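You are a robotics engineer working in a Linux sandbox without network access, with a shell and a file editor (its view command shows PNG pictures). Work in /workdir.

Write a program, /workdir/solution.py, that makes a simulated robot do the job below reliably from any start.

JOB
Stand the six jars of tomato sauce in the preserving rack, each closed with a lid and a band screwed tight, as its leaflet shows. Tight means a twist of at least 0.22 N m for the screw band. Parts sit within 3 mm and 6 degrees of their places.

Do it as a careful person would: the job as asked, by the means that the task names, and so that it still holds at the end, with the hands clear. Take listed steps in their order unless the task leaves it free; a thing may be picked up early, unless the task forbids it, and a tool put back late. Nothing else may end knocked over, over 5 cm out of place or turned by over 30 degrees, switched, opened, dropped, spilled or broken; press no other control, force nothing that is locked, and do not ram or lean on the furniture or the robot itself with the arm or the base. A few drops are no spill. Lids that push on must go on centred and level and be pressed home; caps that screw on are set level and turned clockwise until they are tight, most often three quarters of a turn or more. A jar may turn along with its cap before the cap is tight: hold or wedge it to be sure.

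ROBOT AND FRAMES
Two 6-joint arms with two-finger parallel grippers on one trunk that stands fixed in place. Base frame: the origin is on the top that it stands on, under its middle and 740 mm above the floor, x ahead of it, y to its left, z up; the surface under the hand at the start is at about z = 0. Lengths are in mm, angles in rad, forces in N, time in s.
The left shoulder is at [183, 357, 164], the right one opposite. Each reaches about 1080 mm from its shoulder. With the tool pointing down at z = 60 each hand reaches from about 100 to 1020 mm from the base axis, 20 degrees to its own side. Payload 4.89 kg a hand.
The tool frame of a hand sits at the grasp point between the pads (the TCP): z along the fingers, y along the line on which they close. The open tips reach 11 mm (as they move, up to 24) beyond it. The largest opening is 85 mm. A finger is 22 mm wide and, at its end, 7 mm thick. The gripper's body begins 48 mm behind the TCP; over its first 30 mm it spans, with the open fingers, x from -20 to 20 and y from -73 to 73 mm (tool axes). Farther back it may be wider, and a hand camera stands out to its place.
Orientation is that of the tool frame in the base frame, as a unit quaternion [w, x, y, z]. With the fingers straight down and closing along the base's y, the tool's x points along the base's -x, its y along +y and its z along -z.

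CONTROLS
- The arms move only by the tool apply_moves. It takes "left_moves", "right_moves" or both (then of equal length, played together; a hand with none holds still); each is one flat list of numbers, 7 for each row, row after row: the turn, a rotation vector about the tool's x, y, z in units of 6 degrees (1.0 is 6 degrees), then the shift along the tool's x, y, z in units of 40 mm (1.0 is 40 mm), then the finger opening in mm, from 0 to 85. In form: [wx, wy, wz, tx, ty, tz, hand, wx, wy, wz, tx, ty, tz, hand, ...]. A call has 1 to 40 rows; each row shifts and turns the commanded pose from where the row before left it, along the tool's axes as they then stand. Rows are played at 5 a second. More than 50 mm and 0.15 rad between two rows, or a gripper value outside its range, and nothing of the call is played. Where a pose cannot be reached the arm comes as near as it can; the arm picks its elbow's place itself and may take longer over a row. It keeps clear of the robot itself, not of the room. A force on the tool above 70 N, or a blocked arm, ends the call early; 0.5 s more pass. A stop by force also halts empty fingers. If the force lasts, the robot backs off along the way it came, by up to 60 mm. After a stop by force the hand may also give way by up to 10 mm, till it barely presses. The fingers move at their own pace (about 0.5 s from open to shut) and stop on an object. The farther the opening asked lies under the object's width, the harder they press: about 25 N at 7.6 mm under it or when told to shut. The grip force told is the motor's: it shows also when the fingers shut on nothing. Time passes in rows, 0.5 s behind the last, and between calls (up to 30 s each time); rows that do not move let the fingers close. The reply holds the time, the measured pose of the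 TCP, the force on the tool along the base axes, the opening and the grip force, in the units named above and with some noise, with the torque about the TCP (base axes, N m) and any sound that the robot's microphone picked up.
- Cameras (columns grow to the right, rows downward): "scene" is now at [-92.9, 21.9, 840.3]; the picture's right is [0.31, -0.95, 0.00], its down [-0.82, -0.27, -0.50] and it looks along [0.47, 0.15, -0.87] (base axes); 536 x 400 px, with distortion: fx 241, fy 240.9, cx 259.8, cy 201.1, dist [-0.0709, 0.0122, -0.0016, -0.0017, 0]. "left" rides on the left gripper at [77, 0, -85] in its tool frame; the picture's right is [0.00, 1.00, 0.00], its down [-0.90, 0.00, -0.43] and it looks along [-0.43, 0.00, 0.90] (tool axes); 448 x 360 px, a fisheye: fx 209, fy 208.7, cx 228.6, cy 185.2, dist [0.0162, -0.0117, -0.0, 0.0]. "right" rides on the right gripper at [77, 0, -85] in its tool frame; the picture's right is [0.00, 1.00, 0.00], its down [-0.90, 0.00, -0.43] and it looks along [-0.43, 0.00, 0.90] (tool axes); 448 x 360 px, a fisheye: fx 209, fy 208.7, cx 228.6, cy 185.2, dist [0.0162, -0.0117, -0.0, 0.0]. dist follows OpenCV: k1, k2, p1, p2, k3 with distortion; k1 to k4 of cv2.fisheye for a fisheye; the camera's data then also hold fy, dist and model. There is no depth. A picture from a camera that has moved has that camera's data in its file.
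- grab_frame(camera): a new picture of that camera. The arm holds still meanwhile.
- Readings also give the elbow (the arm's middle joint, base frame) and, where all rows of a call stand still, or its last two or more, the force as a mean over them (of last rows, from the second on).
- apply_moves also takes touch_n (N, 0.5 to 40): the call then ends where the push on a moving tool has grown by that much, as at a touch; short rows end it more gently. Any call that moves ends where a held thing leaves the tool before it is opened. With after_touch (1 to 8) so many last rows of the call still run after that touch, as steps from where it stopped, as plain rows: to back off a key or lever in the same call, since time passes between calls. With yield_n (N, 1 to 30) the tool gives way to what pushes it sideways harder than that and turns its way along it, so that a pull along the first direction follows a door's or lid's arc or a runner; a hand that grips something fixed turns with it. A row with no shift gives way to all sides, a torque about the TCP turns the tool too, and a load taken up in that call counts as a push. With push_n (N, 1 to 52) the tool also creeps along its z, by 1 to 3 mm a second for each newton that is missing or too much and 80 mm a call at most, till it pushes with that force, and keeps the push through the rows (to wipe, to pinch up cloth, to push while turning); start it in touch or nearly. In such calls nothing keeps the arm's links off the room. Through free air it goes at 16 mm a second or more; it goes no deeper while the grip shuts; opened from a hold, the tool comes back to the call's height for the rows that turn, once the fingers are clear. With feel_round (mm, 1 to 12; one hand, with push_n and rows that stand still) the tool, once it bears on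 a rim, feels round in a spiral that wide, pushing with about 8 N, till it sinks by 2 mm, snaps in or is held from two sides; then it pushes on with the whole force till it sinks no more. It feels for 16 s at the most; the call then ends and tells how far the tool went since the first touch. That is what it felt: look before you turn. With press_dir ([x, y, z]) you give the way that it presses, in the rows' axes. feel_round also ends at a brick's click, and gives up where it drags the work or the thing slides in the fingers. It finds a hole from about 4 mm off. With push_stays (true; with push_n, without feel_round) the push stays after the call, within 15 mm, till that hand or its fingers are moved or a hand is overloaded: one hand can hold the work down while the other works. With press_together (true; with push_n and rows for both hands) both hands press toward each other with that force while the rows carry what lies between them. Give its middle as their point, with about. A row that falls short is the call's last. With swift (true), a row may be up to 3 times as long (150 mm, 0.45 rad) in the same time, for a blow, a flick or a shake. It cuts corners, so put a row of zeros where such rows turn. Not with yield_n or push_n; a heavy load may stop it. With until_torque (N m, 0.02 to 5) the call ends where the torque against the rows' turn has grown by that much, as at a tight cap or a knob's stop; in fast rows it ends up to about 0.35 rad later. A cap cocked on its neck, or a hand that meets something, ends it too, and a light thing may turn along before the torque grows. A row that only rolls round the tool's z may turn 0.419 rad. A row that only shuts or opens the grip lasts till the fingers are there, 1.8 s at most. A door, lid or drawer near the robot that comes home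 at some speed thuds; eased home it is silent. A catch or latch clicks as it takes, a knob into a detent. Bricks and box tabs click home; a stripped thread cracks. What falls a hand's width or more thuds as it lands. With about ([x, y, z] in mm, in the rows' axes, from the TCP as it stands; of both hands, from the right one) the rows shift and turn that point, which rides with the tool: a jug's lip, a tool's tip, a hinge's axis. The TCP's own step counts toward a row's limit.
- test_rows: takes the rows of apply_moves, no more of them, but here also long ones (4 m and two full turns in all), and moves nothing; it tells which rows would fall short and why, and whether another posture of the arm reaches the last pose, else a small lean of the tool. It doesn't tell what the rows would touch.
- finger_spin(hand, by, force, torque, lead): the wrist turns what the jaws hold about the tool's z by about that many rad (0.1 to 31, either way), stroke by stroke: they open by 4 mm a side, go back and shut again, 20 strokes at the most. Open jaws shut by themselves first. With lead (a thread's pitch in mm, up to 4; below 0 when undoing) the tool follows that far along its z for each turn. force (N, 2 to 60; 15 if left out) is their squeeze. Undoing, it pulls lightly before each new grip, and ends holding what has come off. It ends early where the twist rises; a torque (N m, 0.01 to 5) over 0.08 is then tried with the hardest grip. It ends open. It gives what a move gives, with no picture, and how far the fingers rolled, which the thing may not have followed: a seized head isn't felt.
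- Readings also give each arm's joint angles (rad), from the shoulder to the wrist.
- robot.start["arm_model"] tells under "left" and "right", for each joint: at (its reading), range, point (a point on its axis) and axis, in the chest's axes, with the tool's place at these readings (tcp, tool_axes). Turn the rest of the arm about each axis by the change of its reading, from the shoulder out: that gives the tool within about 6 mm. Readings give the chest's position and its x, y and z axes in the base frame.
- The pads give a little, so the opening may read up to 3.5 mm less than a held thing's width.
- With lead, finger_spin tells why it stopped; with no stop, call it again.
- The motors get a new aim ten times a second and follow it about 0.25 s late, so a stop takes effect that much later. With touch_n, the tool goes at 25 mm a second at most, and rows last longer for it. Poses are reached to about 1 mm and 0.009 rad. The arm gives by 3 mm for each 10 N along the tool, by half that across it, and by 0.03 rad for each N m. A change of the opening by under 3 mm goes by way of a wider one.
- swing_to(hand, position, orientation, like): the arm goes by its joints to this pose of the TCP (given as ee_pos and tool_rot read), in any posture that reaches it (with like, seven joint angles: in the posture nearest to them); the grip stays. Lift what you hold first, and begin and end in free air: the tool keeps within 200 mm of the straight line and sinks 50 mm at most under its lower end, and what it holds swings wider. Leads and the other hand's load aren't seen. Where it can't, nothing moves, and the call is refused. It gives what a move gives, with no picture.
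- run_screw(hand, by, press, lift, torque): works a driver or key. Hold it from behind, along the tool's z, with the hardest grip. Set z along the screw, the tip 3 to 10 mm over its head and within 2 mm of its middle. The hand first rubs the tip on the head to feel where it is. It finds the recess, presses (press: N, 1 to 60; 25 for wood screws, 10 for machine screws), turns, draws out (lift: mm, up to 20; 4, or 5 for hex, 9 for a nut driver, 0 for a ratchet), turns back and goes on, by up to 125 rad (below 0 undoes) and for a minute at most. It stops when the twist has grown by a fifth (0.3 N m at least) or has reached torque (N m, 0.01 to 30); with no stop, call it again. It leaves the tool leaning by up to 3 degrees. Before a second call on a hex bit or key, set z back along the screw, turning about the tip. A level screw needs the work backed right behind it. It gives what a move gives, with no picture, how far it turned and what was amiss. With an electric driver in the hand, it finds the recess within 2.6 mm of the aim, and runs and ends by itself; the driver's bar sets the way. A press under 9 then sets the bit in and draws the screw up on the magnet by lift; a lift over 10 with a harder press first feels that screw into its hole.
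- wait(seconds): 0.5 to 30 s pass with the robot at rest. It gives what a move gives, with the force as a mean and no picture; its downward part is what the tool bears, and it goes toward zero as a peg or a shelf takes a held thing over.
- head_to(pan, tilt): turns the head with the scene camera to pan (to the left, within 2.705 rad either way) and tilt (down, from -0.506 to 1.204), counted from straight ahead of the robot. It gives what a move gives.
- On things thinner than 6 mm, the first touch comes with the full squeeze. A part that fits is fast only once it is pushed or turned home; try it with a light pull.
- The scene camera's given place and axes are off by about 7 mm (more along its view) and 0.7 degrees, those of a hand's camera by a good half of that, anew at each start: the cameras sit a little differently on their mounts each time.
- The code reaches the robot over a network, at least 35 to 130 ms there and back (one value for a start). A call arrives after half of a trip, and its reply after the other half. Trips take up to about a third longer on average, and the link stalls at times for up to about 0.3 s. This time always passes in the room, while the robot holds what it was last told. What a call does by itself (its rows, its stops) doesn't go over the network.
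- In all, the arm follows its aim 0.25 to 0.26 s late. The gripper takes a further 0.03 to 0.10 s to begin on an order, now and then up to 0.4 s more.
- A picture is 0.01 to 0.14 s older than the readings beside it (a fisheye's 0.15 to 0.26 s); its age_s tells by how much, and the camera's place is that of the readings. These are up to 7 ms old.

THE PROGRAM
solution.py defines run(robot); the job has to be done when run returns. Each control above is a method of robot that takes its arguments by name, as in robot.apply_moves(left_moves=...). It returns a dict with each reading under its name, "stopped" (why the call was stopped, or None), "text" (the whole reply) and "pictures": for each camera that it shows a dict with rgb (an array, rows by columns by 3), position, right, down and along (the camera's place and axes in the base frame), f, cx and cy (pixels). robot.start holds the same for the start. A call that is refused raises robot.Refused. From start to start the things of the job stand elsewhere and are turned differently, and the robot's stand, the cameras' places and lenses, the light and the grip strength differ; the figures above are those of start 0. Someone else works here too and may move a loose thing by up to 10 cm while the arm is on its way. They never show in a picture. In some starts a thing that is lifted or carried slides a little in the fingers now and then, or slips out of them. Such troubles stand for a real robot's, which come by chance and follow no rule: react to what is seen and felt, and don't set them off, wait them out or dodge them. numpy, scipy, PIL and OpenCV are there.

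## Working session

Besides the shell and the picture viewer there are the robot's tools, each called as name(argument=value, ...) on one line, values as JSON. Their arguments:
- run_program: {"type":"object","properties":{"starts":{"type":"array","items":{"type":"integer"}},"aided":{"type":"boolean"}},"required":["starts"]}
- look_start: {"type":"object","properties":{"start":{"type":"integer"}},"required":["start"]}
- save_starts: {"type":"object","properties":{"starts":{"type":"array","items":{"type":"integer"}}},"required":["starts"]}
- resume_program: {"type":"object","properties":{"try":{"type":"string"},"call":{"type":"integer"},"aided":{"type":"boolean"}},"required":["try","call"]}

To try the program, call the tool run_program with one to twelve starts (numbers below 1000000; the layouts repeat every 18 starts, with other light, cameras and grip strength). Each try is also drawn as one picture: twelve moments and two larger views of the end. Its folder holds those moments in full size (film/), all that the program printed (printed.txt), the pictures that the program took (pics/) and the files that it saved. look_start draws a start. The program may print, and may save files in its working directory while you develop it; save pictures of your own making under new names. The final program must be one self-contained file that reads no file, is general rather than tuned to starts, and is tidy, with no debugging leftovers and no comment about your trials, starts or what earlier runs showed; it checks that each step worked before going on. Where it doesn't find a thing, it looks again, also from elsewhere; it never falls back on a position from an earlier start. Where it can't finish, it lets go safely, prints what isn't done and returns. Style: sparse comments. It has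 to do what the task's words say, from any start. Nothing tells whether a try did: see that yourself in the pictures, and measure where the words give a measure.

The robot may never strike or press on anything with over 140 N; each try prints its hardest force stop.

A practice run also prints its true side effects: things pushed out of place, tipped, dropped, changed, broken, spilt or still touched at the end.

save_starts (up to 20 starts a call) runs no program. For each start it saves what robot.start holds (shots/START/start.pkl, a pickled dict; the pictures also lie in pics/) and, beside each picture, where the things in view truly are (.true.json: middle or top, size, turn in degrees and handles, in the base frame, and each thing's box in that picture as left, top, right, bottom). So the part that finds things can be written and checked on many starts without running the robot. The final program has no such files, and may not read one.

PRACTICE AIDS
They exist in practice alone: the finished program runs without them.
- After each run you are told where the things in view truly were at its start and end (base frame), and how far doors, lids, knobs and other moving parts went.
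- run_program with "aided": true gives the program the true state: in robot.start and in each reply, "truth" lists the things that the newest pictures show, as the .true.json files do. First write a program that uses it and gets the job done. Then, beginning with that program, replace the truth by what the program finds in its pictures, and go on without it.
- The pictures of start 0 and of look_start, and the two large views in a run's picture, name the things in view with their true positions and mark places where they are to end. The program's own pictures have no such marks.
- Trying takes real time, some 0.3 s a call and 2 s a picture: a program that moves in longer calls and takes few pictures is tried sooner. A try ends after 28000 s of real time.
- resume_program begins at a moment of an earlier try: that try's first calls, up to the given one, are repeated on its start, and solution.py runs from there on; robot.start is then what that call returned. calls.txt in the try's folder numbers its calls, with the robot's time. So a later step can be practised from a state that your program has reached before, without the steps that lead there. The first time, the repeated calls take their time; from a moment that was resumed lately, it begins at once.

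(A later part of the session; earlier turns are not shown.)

View /workdir/tmp/scene0.png

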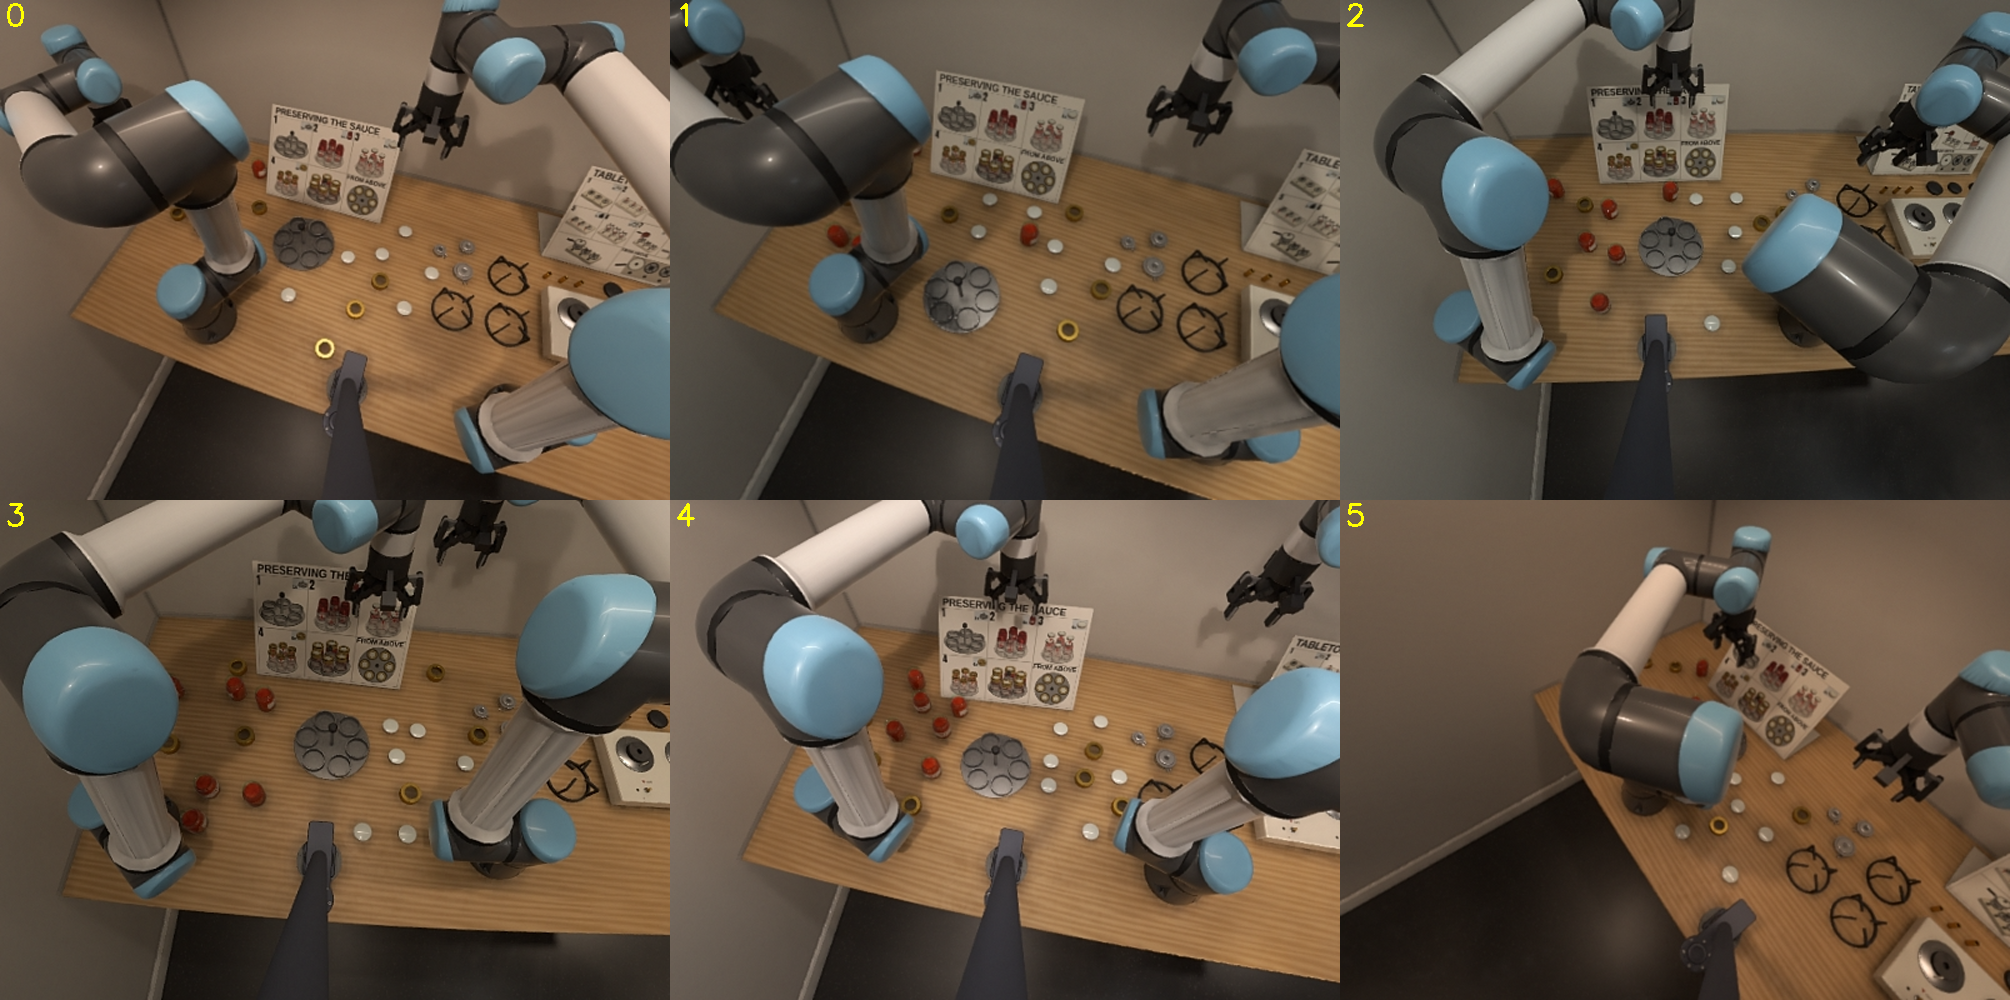

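View /workdir/tmp/scene1.png

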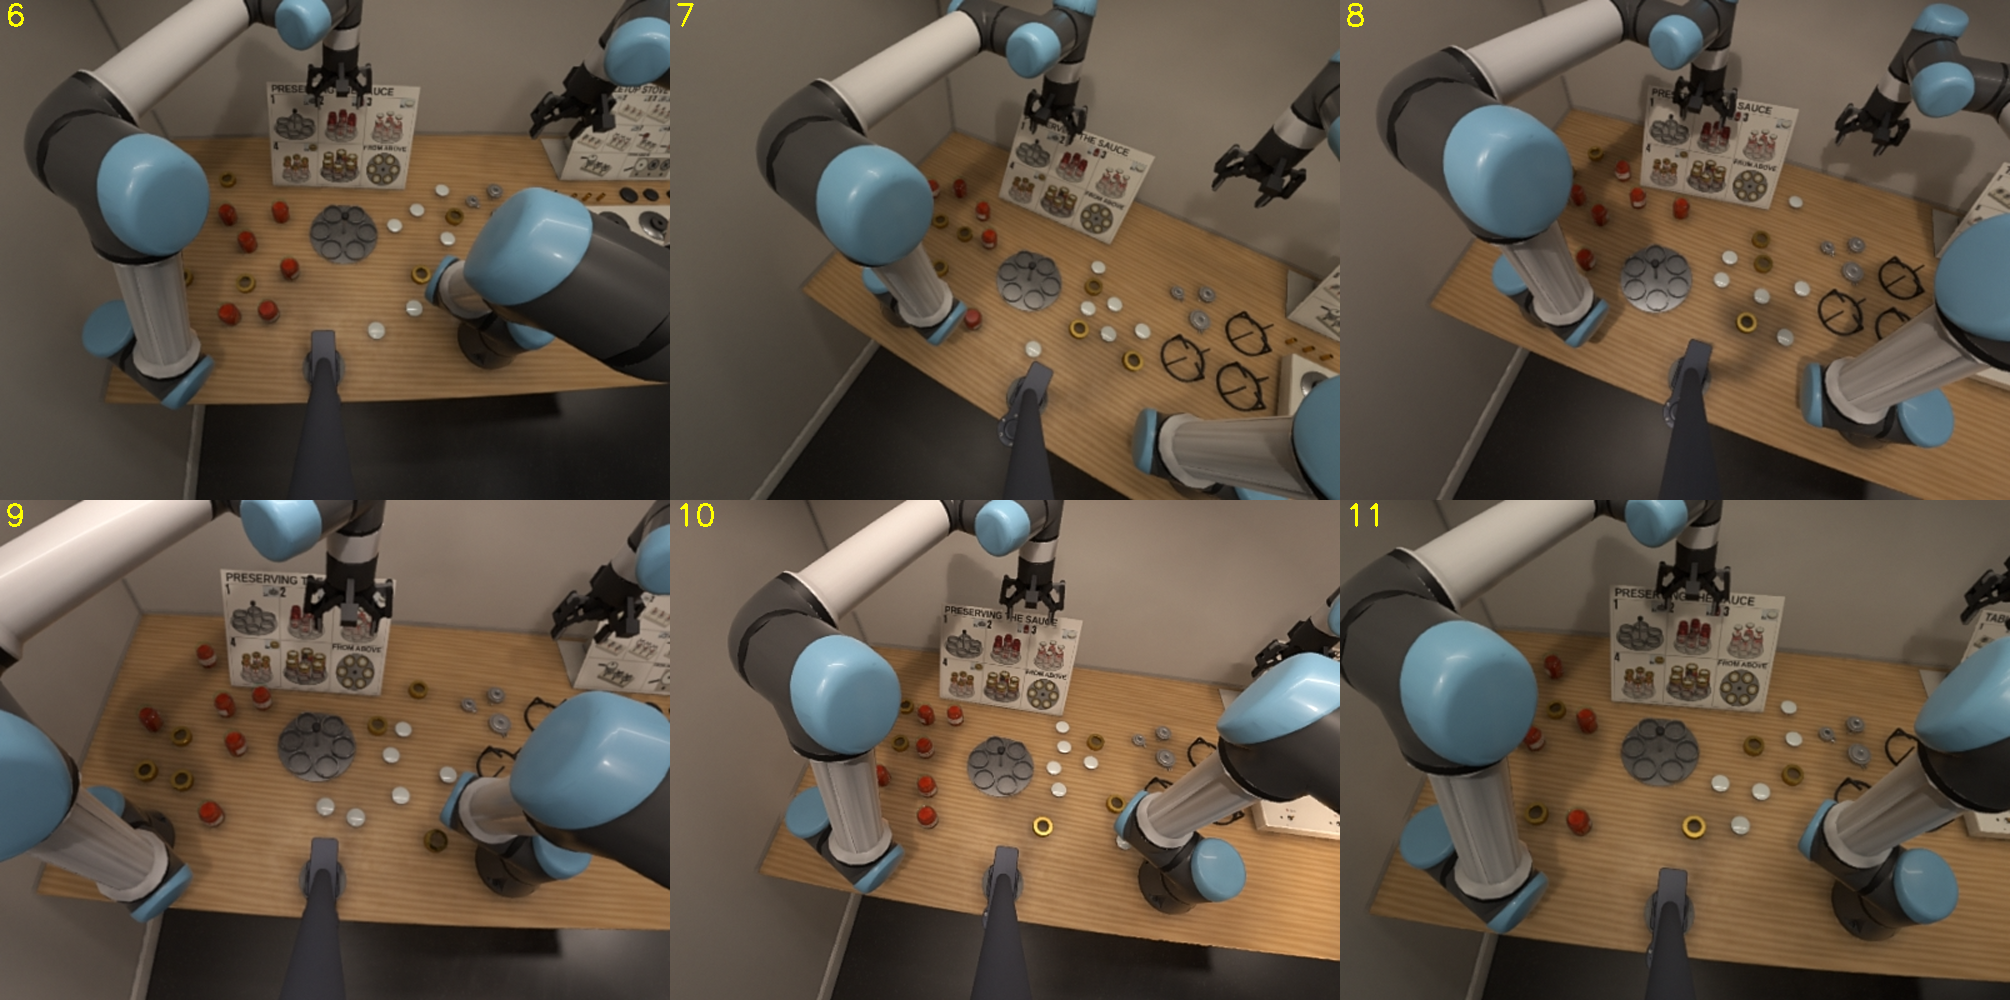

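View /workdir/tmp/scene2.png

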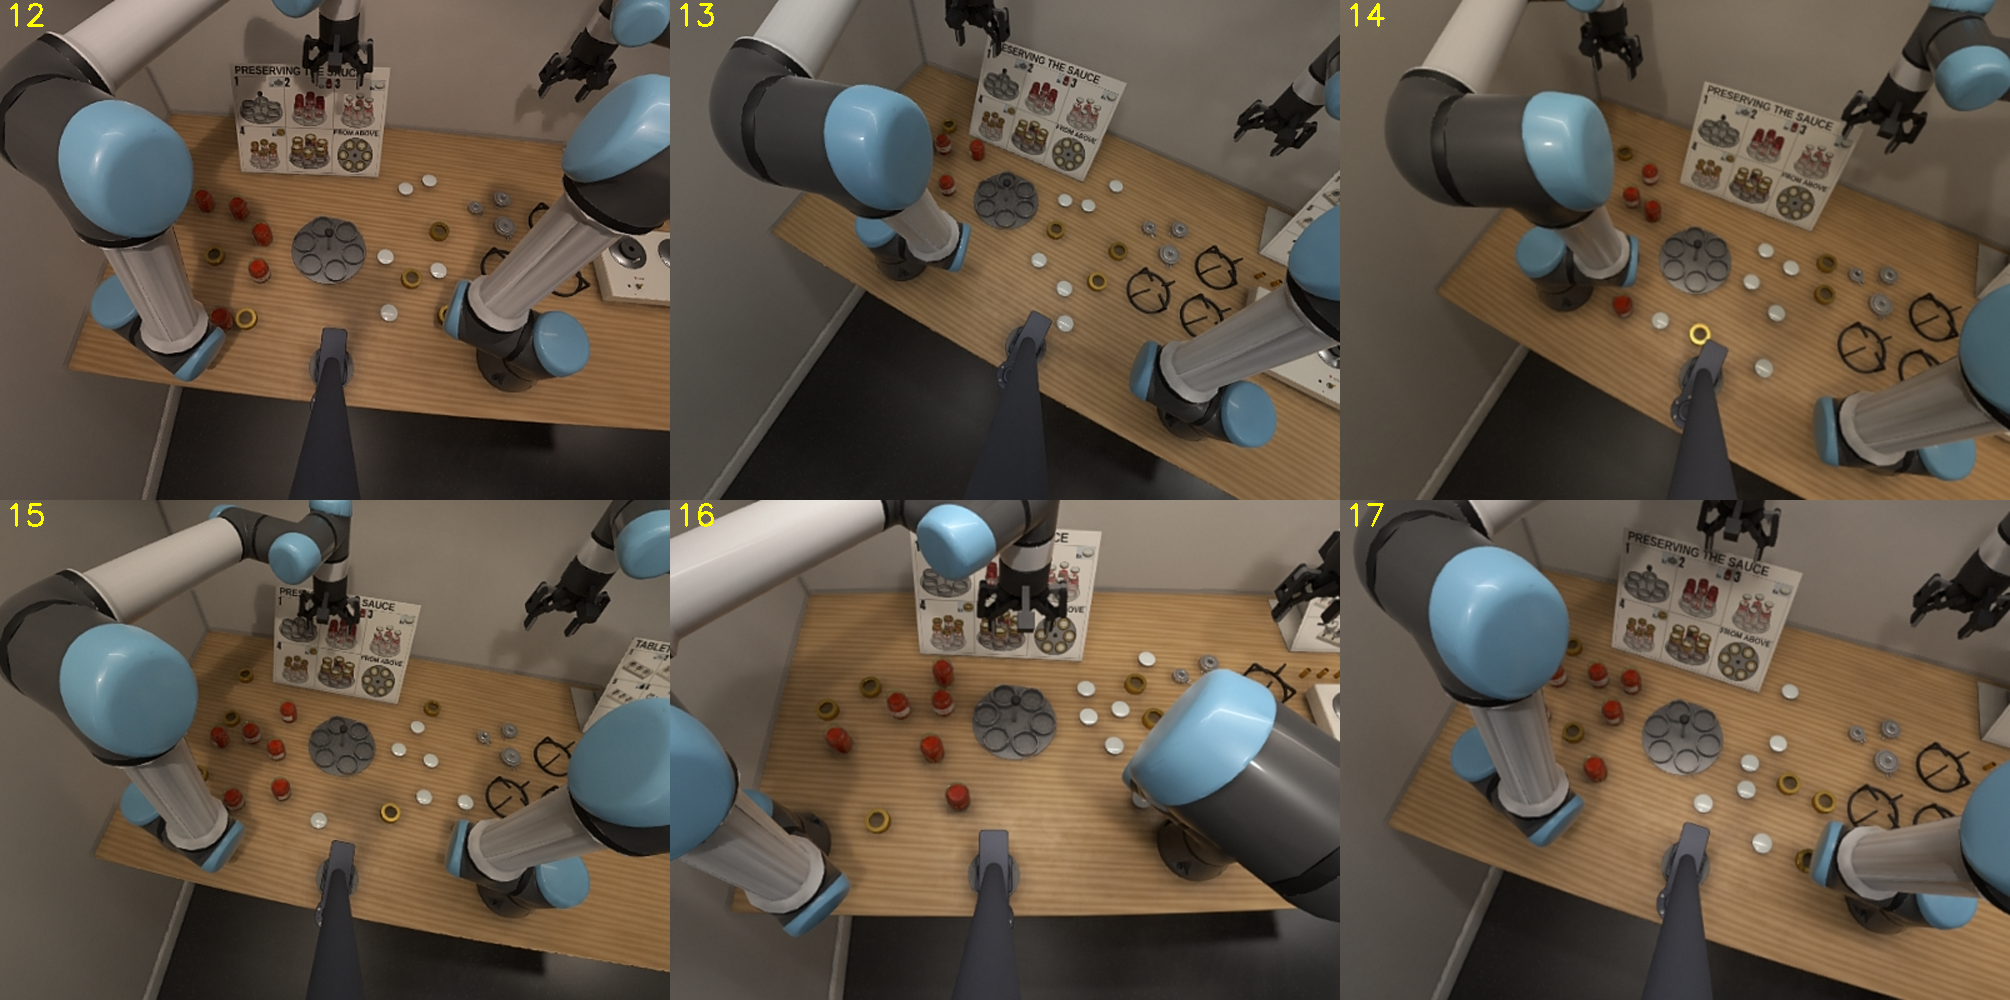

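```bash
cd /workdir; cat > tmp/base.py <<'E'
import numpy as np, cv2, pickle
from scipy.spatial.transform import Rotation as Rot

def quat_R(q): return Rot.from_quat([q[1],q[2],q[3],q[0]]).as_matrix()
def R_quat(R):
    q=Rot.from_matrix(R).as_quat(); return [float(q[3]),float(q[0]),float(q[1]),float(q[2])]
DOWN=np.diag([-1.,1,-1])
def down(yaw,pitch=0.):
    return Rot.from_euler('z',yaw).as_matrix()@DOWN@Rot.from_euler('y',pitch).as_matrix()
def project(cam,P):
    P=np.asarray(P,float)-cam['position']
    x,y,z=P@cam['right'],P@cam['down'],P@cam['along']
    d=cam['dist']
    if cam['model']=='fisheye':
        r=np.hypot(x,y)+1e-9; t=np.arctan2(r,z); t2=t*t
        s=t*(1+t2*(d[0]+t2*(d[1]+t2*(d[2]+t2*d[3]))))/r
        a,b=x*s,y*s
    else:
        x,y=x/z,y/z; r2=x*x+y*y; k=1+r2*(d[0]+r2*(d[1]+r2*d[4]))
        a=x*k+2*d[2]*x*y+d[3]*(r2+2*x*x); b=y*k+d[2]*(r2+2*y*y)+2*d[3]*x*y
    return np.stack([cam['f']*a+cam['cx'],cam['fy']*b+cam['cy']],-1)
def rays(cam,uv):
    uv=np.asarray(uv,float).reshape(-1,1,2)
    K=np.array([[cam['f'],0,cam['cx']],[0,cam['fy'],cam['cy']],[0,0,1]])
    n=(cv2.fisheye.undistortPoints(uv,K,np.array(cam['dist'])) if cam['model']=='fisheye' else cv2.undistortPoints(uv,K,np.array(cam['dist']))).reshape(-1,2)
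    return n[:,:1]*cam['right']+n[:,1:]*cam['down']+cam['along']
def onplane(cam,uv,z):
    d=rays(cam,uv); return cam['position']+d*((z-cam['position'][2])/d[:,2])[:,None]
class Bot:
    def __init__(s,robot): s.r=robot; s.last=dict(robot.start); s.n=0
    def upd(s,o): s.last.update(o); return o
    def pose(s,h): return np.array(s.last[h+'_ee_pos'],float),quat_R(s.last[h+'_tool_rot'])
    def rows(s,p,R,p1,R1,op,step=45,ang=0.14):
        rv=Rot.from_matrix(R.T@R1).as_rotvec()
        n=int(max(1,np.ceil(np.linalg.norm(p1-p)/step),np.ceil(np.linalg.norm(rv)/ang)))
        out=[]
        for i in range(n):
            Ri=R@Rot.from_rotvec(rv*i/n).as_matrix()
            out+=[*(rv/n/np.radians(6)),*(Ri.T@(p1-p)/n/40),op]
        return [float(x) for x in out]
    def go(s,h,p1,R1,op,step=45,**k):
        p,R=s.pose(h); rows=s.rows(p,R,np.array(p1,float),R1,op,step)
        for i in range(0,len(rows),280):
            o=s.upd(s.r.apply_moves(**{h+'_moves':rows[i:i+280]},**k))
            if o['stopped']: break
        p,R=s.pose(h)
        print('go',h,np.round(p1,1),'err',np.round(p-p1,2),np.round(np.degrees(Rot.from_matrix(R@R1.T).as_rotvec()),2),'t',o['clock'],o['stopped'],'F',o[h+'_ft_force'],o[h+'_ft_torque'],'op',o[h+'_opening'],o[h+'_finger_force'],'pics',list(o.get('pictures',{})))
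        return o
    def shot(s,c,name):
        o=s.upd(s.r.grab_frame(camera=c)); pickle.dump(o,open(name+'.pkl','wb')); return o
E
python3 - <<'E'
import sys; sys.path.insert(0,'tmp')
from base import *
s=pickle.load(open('shots/4/start.pkl','rb')); c=s['pictures']['scene']
print(onplane(c,np.array([[270,197],[404,210]])/1.25,0))
for z in (150,180,210,240): print(onplane(c,np.array([[272,97],[423,108]])/1.25,z))
E
cat tmp/base.py > solution.py; cat >> solution.py <<'E'
def run(robot):
    b=Bot(robot)
    print([m for m in dir(robot) if not m.startswith('_')])
    o=b.go('left',[400,50,300],down(0),85); print(o['text']); print(o.keys())
    o=b.go('left',[470,40,200],down(-0.1,0.0),85)
    o=b.shot('left','a1'); print(o['text']); print(o.keys())
    b.go('left',[480,100,180],down(-0.1,-0.5),85); b.shot('left','a2')
    b.go('left',[480,-20,180],down(-0.1,-0.5),85); b.shot('left','a3')
    b.go('left',[480,-20,120],down(-0.1,-0.3),85); b.shot('left','a4')
    b.go('left',[480,100,120],down(-0.1,-0.3),85); b.shot('left','a5')
    b.go('left',[400,80,200],down(0),85)
    b.go('left',[320,80,150],down(0),85); b.shot('left','a6')
    b.go('left',[272,80,135],down(0),85); b.shot('left','a7')
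    b.go('left',[272,-74,135],down(0),85)
    b.go('left',[308,-74,40],down(0),85); b.shot('left','a8')
    b.go('left',[340,-74,50],down(0),85); b.shot('left','a9')
    b.go('left',[340,-74,160],down(0),85)
    b.go('left',[346,256,160],down(0),85)
    b.go('left',[346,256,100],down(0),85); b.shot('left','a10')
    b.go('left',[390,256,100],down(0),85); b.shot('left','a11')
    b.go('left',[340,510,160],down(0),85)
    b.go('left',[340,510,45],down(0),85); b.shot('left','a12')
    b.go('left',[340,510,160],down(0),85)
E
```

```text
[[ 463.99494963  301.06684601    0.        ]
 [ 498.44201734 -119.49298953    0.        ]]
[[ 739.51967477  349.68486819  150.        ]
 [ 785.72741999 -123.95954428  150.        ]]
[[ 703.0124743   334.95881361  180.        ]
 [ 747.19976717 -117.97530535  180.        ]]
[[ 666.50527382  320.23275904  210.        ]
 [ 708.67211435 -111.99106642  210.        ]]
[[ 629.99807335  305.50670446  240.        ]
 [ 670.14446153 -106.0068275   240.        ]]
```

```bash
cd /workdir; cat tmp/base.py > solution.py; cat >> solution.py <<'E'
def run(robot):
    b=Bot(robot)
    print([m for m in dir(robot) if not m.startswith('_')])
    o=b.go('left',[450,95,300],down(0),85); print(o['text']); print(o.keys())
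    o=b.go('left',[500,95,230],down(0.08,-0.1),85)
    o=b.shot('left','a1'); print(o['text']); print(o.keys())
    b.go('left',[570,220,190],down(0.08,-0.35),85); b.shot('left','a2')
    b.go('left',[580,100,190],down(0.08,-0.35),85); b.shot('left','a3')
    b.go('left',[590,-30,190],down(0.08,-0.35),85); b.shot('left','a4')
    b.go('left',[500,-30,110],down(0.08,-0.3),85); b.shot('left','a5')
    b.go('left',[490,100,110],down(0.08,-0.3),85); b.shot('left','a5b')
    b.go('left',[400,80,200],down(0),85)
    b.go('left',[320,80,150],down(0),85); b.shot('left','a6')
    b.go('left',[272,80,135],down(0),85); b.shot('left','a7')
    b.go('left',[272,-74,135],down(0),85)
    b.go('left',[308,-74,40],down(0),85); b.shot('left','a8')
    b.go('left',[340,-74,50],down(0),85); b.shot('left','a9')
    b.go('left',[340,-74,160],down(0),85)
    b.go('left',[346,256,160],down(0),85)
    b.go('left',[346,256,100],down(0),85); b.shot('left','a10')
    b.go('left',[390,256,100],down(0),85); b.shot('left','a11')
    b.go('left',[340,256,160],down(0),85)
    b.go('left',[340,510,160],down(0),85)
    b.go('left',[340,510,45],down(0),85); b.shot('left','a12')
    b.go('left',[340,510,160],down(0),85)
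E
```

```text
(no output)
```

run_program(starts=[4], aided=true)

```text
start 4: the program ran to its end; ended at 26 s after 34 calls; force stops 0; side effects: none; picture: runs/002_start4/film.png
truly, at the start (base frame, mm): preserving rack middle [272.0, 79.0, 52.0], turned -95.0 degrees; sauce jar middle [216.0, 250.0, 35.0], turned -67.0 degrees; jar lid middle [469.0, -209.0, 8.0], turned -90.0 degrees; sauce jar middle [346.0, 256.0, 35.0], turned -59.0 degrees; jar lid middle [233.0, -76.0, 8.0], turned -55.0 degrees; sauce jar middle [428.0, 223.0, 35.0], turned 3.0 degrees; jar lid middle [308.0, -74.0, 8.0], turned 108.0 degrees; sauce jar middle [310.0, 386.0, 35.0], turned -173.0 degrees; jar lid middle [127.0, -200.0, 8.0], turned 149.0 degrees; sauce jar middle [504.0, 383.0, 35.0], turned 103.0 degrees; jar lid middle [296.0, -270.0, 8.0], turned 111.0 degrees; sauce jar middle [422.0, 338.0, 35.0], turned -77.0 degrees; jar lid middle [420.0, -91.0, 8.0], turned 154.0 degrees; screw band middle [213.0, 434.0, 11.0], turned 104.0 degrees; screw band middle [106.0, 278.0, 11.0], turned 102.0 degrees; screw band middle [340.0, 510.0, 11.0], turned -39.0 degrees
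truly, at the end (base frame, mm): preserving rack middle [193.0, 47.0, 52.0], turned -94.0 degrees; sauce jar middle [216.0, 250.0, 35.0], turned -67.0 degrees; jar lid middle [469.0, -209.0, 8.0], turned -90.0 degrees; sauce jar middle [346.0, 256.0, 35.0], turned -59.0 degrees; jar lid middle [233.0, -76.0, 8.0], turned -55.0 degrees; sauce jar middle [428.0, 223.0, 35.0], turned 3.0 degrees; jar lid middle [308.0, -74.0, 8.0], turned 108.0 degrees; sauce jar middle [310.0, 386.0, 35.0], turned -173.0 degrees; jar lid middle [127.0, -200.0, 8.0], turned 149.0 degrees; sauce jar middle [504.0, 383.0, 35.0], turned 103.0 degrees; jar lid middle [296.0, -270.0, 8.0], turned 111.0 degrees; sauce jar middle [422.0, 338.0, 35.0], turned -77.0 degrees; jar lid middle [420.0, -91.0, 8.0], turned 154.0 degrees; screw band middle [213.0, 434.0, 11.0], turned 104.0 degrees; screw band middle [106.0, 278.0, 11.0], turned 102.0 degrees; screw band middle [340.0, 510.0, 11.0], turned -39.0 degrees
220 190] err [-0.2 -0.5  0.7] [-0.1  -0.01 -0.06] t 3.5 None F [1.1, 0.7, 0.4] [-0.03, 0.0, -0.01] op 85.1 0.0 pics []
go left [580 100 190] err [ 0.5 -0.7 -1.4] [0.33 0.01 0.13] t 4.7 None F [0.1, 0.4, -0.9] [-0.02, -0.01, 0.01] op 85.1 0.0 pics []
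go left [590 -30 190] err [1.5 0.1 1.4] [-0.14 -0.01  0.16] t 6.1 None F [0.8, 0.2, 0.4] [0.0, 0.01, 0.02] op 85.1 0.1 pics []
go left [500 -30 110] err [-0.9  0.3  0.8] [-0.13 -0.2   0.15] t 7.4 None F [-0.4, 0.1, 0.3] [0.0, 0.02, -0.02] op 85.1 0.1 pics []
go left [490 100 110] err [ 1.8 -0.2 -0.5] [ 0.02 -0.08 -0.06] t 8.8 None F [0.2, -0.4, -0.1] [-0.01, 0.0, 0.02] op 85.1 0.0 pics []
go left [400  80 200] err [-0.8 -1.  -0.2] [ 0.23 -0.34  0.  ] t 10.2 None F [0.3, 0.0, 0.3] [0.0, -0.03, 0.02] op 85.1 0.0 pics []
go left [320  80 150] err [-0.5  0.7  0.7] [0.11 0.34 0.  ] t 11.3 None F [-0.4, 0.5, 0.3] [-0.03, -0.05, 0.01] op 85.1 0.0 pics []
go left [272  80 135] err [1.  0.7 0.9] [-0.34 -0.11  0.  ] t 12.3 None F [0.6, -0.5, -0.3] [-0.02, -0.03, -0.04] op 85.1 0.1 pics []
go left [272 -74 135] err [-1.6  0.6 -1.9] [0.46 0.46 0.  ] t 13.7 None F [0.1, 0.1, 0.1] [0.05, -0.01, 0.0] op 85.1 0.0 pics []
go left [308 -74  40] err [ 0.9 -0.9 -0.4] [-0.23 -0.23  0.  ] t 15.0 None F [-0.2, 0.3, 0.0] [-0.01, -0.02, 0.0] op 85.1 0.0 pics []
go left [340 -74  50] err [ 1.1 -0.3 -0.3] [0.   0.34 0.  ] t 15.8 None F [-0.9, -0.2, -0.6] [0.01, 0.01, -0.03] op 85.1 0.0 pics []
go left [340 -74 160] err [-1.8  0.2  1. ] [-0.34 -0.11  0.  ] t 17.0 None F [0.7, 0.5, -1.1] [-0.01, 0.03, 0.02] op 85.1 0.1 pics []
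go left [346 256 160] err [1.  0.  2.1] [-0.23 -0.34 -0.11] t 19.2 None F [1.4, 0.6, -0.6] [0.0, -0.03, 0.01] op 85.1 0.1 pics []
go left [346 256 100] err [-1.1  0.1  0.3] [ 0.34  0.34 -0.11] t 20.1 None F [-0.7, -0.3, 0.6] [-0.01, -0.03, 0.03] op 85.1 0.1 pics []
go left [390 256 100] err [ 0.5 -0.3  0.1] [ 0.   -0.23 -0.11] t 21.2 None F [-0.7, 0.4, 0.0] [0.0, 0.02, 0.01] op 85.1 0.1 pics []
go left [340 256 160] err [ 0.7 -0.1 -0.2] [-0.23 -0.23  0.46] t 22.2 None F [-0.6, 0.9, 0.3] [0.0, -0.03, 0.0] op 85.1 0.1 pics []
go left [340 510 160] err [0.  0.7 1.4] [ 0.11  0.46 -0.23] t 23.9 None F [-0.9, -1.0, 0.7] [-0.03, -0.03, 0.0] op 85.1 0.0 pics []
go left [340 510  45] err [0.8 0.8 1.5] [ 0.23 -0.11 -0.23] t 25.1 None F [-0.4, 0.3, 0.9] [-0.02, -0.01, -0.01] op 85.1 0.0 pics []
go left [340 510 160] err [ 0.2 -0.8 -1.2] [ 0.   -0.23  0.34] t 26.3 None F [-0.4, 1.0, -0.4] [0.01, 0.01, -0.01] op 85.1 0.1 pics []
```

```bash
cd /workdir; ls runs/002_start4 runs/002_start4/*/; head -c 3500 runs/002_start4/printed.txt; head -20 runs/002_start4/calls.txt; python3 - <<'E'
import pickle,cv2,numpy as np
def m(names,out,s=2):
    ims=[cv2.resize(cv2.rotate(pickle.load(open(f'runs/002_start4/{n}.pkl','rb'))['pictures']['left']['rgb'],cv2.ROTATE_180),None,fx=s,fy=s,interpolation=cv2.INTER_CUBIC) for n in names]
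    cv2.imwrite(out,np.vstack([np.hstack(ims[:2]),np.hstack(ims[2:])])[...,::-1])
m(['a1','a2','a3','a4'],'tmp/m1.png'); m(['a5','a5b','a6','a7'],'tmp/m2.png'); m(['a8','a10','a11','a12'],'tmp/m3.png')
E
```

```text
runs/002_start4:
a1.pkl
a10.pkl
a11.pkl
a12.pkl
a2.pkl
a3.pkl
a4.pkl
a5.pkl
a5b.pkl
a6.pkl
a7.pkl
a8.pkl
a9.pkl
calls.txt
film
film.png
pics
printed.txt
solution.py

runs/002_start4/film/:
00_0s.png
01_0s.png
02_6s.png
03_6s.png
04_11s.png
05_11s.png
06_17s.png
07_17s.png
08_22s.png
09_22s.png
10_26s.png
11_26s.png

runs/002_start4/pics/:
000_left.json
000_left.png
000_right.json
000_right.png
000_scene.json
000_scene.png
003_left.json
003_left.png
005_left.json
005_left.png
007_left.json
007_left.png
010_left.json
010_left.png
012_left.json
012_left.png
014_left.json
014_left.png
018_left.json
018_left.png
020_left.json
020_left.png
023_left.json
023_left.png
025_left.json
025_left.png
030_left.json
030_left.png
032_left.json
032_left.png
037_left.json
037_left.png
['Refused', 'start']
go left [450  95 300] err [-0.4 -0.4 -1.4] [ 0.   -0.23  0.  ] t 1.1 None F [0.4, -0.1, 0.3] [-0.01, 0.0, -0.02] op 85.1 0.1 pics []
clock: 1.1
left_ee_pos: [449.6, 94.6, 298.6]
left_tool_rot: [0.002, 0.0, 1.0, 0.0]
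left_ft_force: [0.4, -0.1, 0.3]
left_ft_torque: [-0.01, 0.0, -0.02]
left_opening: 85.1
left_finger_force: 0.1
left_joint angles: [0.429, 0.0, 0.0, 1.696, 1.698, 1.571, 0.429]
left_elbow: [58.6, 415.7, 588.7]
right_ee_pos: [565.3, -439.3, 371.5]
right_tool_rot: [0.0, 0.0, 1.0, 0.0]
right_ft_force: [0.5, -0.3, 0.4]
right_ft_torque: [0.0, -0.03, -0.02]
right_opening: 85.3
right_finger_force: 0.2
right_joint angles: [-0.307, -0.009, 0.0, 1.517, 1.508, 1.571, -0.307]
right_elbow: [58.3, -412.1, 588.3]
left joints allow a turn about the tool's z of: [3.491, -2.618]
chest position: [-0.1, -0.0, 164.0]
chest axes: [[1.0, 0.0, 0.0], [0.0, 1.0, 0.0], [0.0, 0.0, 1.0]]
head pan, tilt: [0.197, 1.112]
dict_keys(['stopped', 'text', 'clock', 'left_ee_pos', 'left_tool_rot', 'left_ft_force', 'left_ft_torque', 'left_opening', 'left_finger_force', 'left_joint angles', 'left_elbow', 'right_ee_pos', 'right_tool_rot', 'right_ft_force', 'right_ft_torque', 'right_opening', 'right_finger_force', 'right_joint angles', 'right_elbow', "left joints allow a turn about the tool's z of", 'chest position', 'chest axes', 'head pan, tilt', 'truth', 'pictures'])
go left [500  95 230] err [-0.7  1.   1.2] [-0.12  0.33 -0.23] t 2.1 None F [0.0, -0.2, 0.1] [0.0, -0.01, 0.04] op 85.1 0.1 pics []
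taken
dict_keys(['stopped', 'text', 'taken', 'truth', 'pictures'])
go left [570 220 190] err [-0.2 -0.5  0.7] [-0.1  -0.01 -0.06] t 3.5 None F [1.1, 0.7, 0.4] [-0.03, 0.0, -0.01] op 85.1 0.0 pics []
go left [580 100 190] err [ 0.5 -0.7 -1.4] [0.33 0.01 0.13] t 4.7 None F [0.1, 0.4, -0.9] [-0.02, -0.01, 0.01] op 85.1 0.0 pics []
go left [590 -30 190] err [1.5 0.1 1.4] [-0.14 -0.01  0.16] t 6.1 None F [0.8, 0.2, 0.4] [0.0, 0.01, 0.02] op 85.1 0.1 pics []
go left [500 -30 110] err [-0.9  0.3  0.8] [-0.13 -0.2   0.15] t 7.4 None F [-0.4, 0.1, 0.3] [0.0, 0.02, -0.02] op 85.1 0.1 pics []
go left [490 100 110] err [ 1.8 -0.2 -0.5] [ 0.02 -0.08 -0.06] t 8.8 None F [0.2, -0.4, -0.1] [-0.01, 0.0, 0.02] op 85.1 0.0 pics []
go left [400  80 200] err [-0.8 -1.  -0.2] [ 0.23 -0.34  0.  ] t 10.2 None F [0.3, 0.0, 0.3] [0.0, -0.03, 0.02] op 85.1 0.0 pics []
go left [320  80 150] err [-0.5  0.7  0.7] [0.11 0.34 0.  ] t 11.3 None F [-0.4, 0.5, 0.3] [-0.03, -0.05, 0.01] op 85.1 0.0 pics []
go left [272  80 135] err [1.  0.7 0.9] [-0.34 -0.11  0.  ] t 12.3 None F [0.6, -0.5, -0.3] [-0.02, -0.03, -0.04] op 85.1 0.1 pics []
go left [272 -74 135] err [-1.6  0.6 -1.9] [0.46 0.46 0.  ] t 13.7 None F [0.1, 0.1, 0.1] [0.05, -0.01, 0.0] op 85.1 0.0 pics []
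go left [308 -74  40] err [ 0.9 -0.9 -0.4] [-0.23 -0.23  0.  ] t 15.0 None F [-0.2, 0.3, 0.0] [-0.01, -0.02, 0.0] op 85.1 0.0 pics []
go left [340 -74  50] err [ 1.1 -0.3 -0.3] [0.   0.34 0.  ] t 15.8 None F [-0.9, -0.2, -0.6] [0.01, 0.01, -0.03] op 85.1 0.0 pics []
go left [340 -74 160] err [-1.8  0.2  1. ] [-0.34 -0.11  0.  ] t 17.0 None F [0.7, 0.5, -1.1] [-0.01, 0.03, 0.02] op 85.1 0.1 pics []
go left [346 256 160] err [1.  0.  2.1] [-0.23 -0.34 -0.11] t 19.2 None F [1.4, 0.6, -0.6] [0.0, -0.03, 0.01] op 85.1 0.1 pics []
go left [346 256 100] err [-1.1  0.1  0.3] [ 0.34  0.34 -0.11] t 20.1 None F [-0.7, -0.3, 0.6] [-0.01, -0.03, 0.03] op 85.1 0.1 pics []
go left [390 256 100] err [ 0.5 -0.3  0.1] [ 0.   -0.23 -0.11] t 21.2 N1 1.1 s apply_moves
2 2.1 s apply_moves
3 2.1 s grab_frame
4 3.5 s apply_moves
5 3.5 s grab_frame
6 4.7 s apply_moves
7 4.8 s grab_frame
8 6.1 s apply_moves
9 6.1 s grab_frame
10 7.4 s apply_moves
11 7.5 s grab_frame
12 8.8 s apply_moves
13 8.8 s grab_frame
14 10.2 s apply_moves
15 11.3 s apply_moves
16 11.4 s grab_frame
17 12.3 s apply_moves
18 12.3 s grab_frame
19 13.7 s apply_moves
20 15.0 s apply_moves
```

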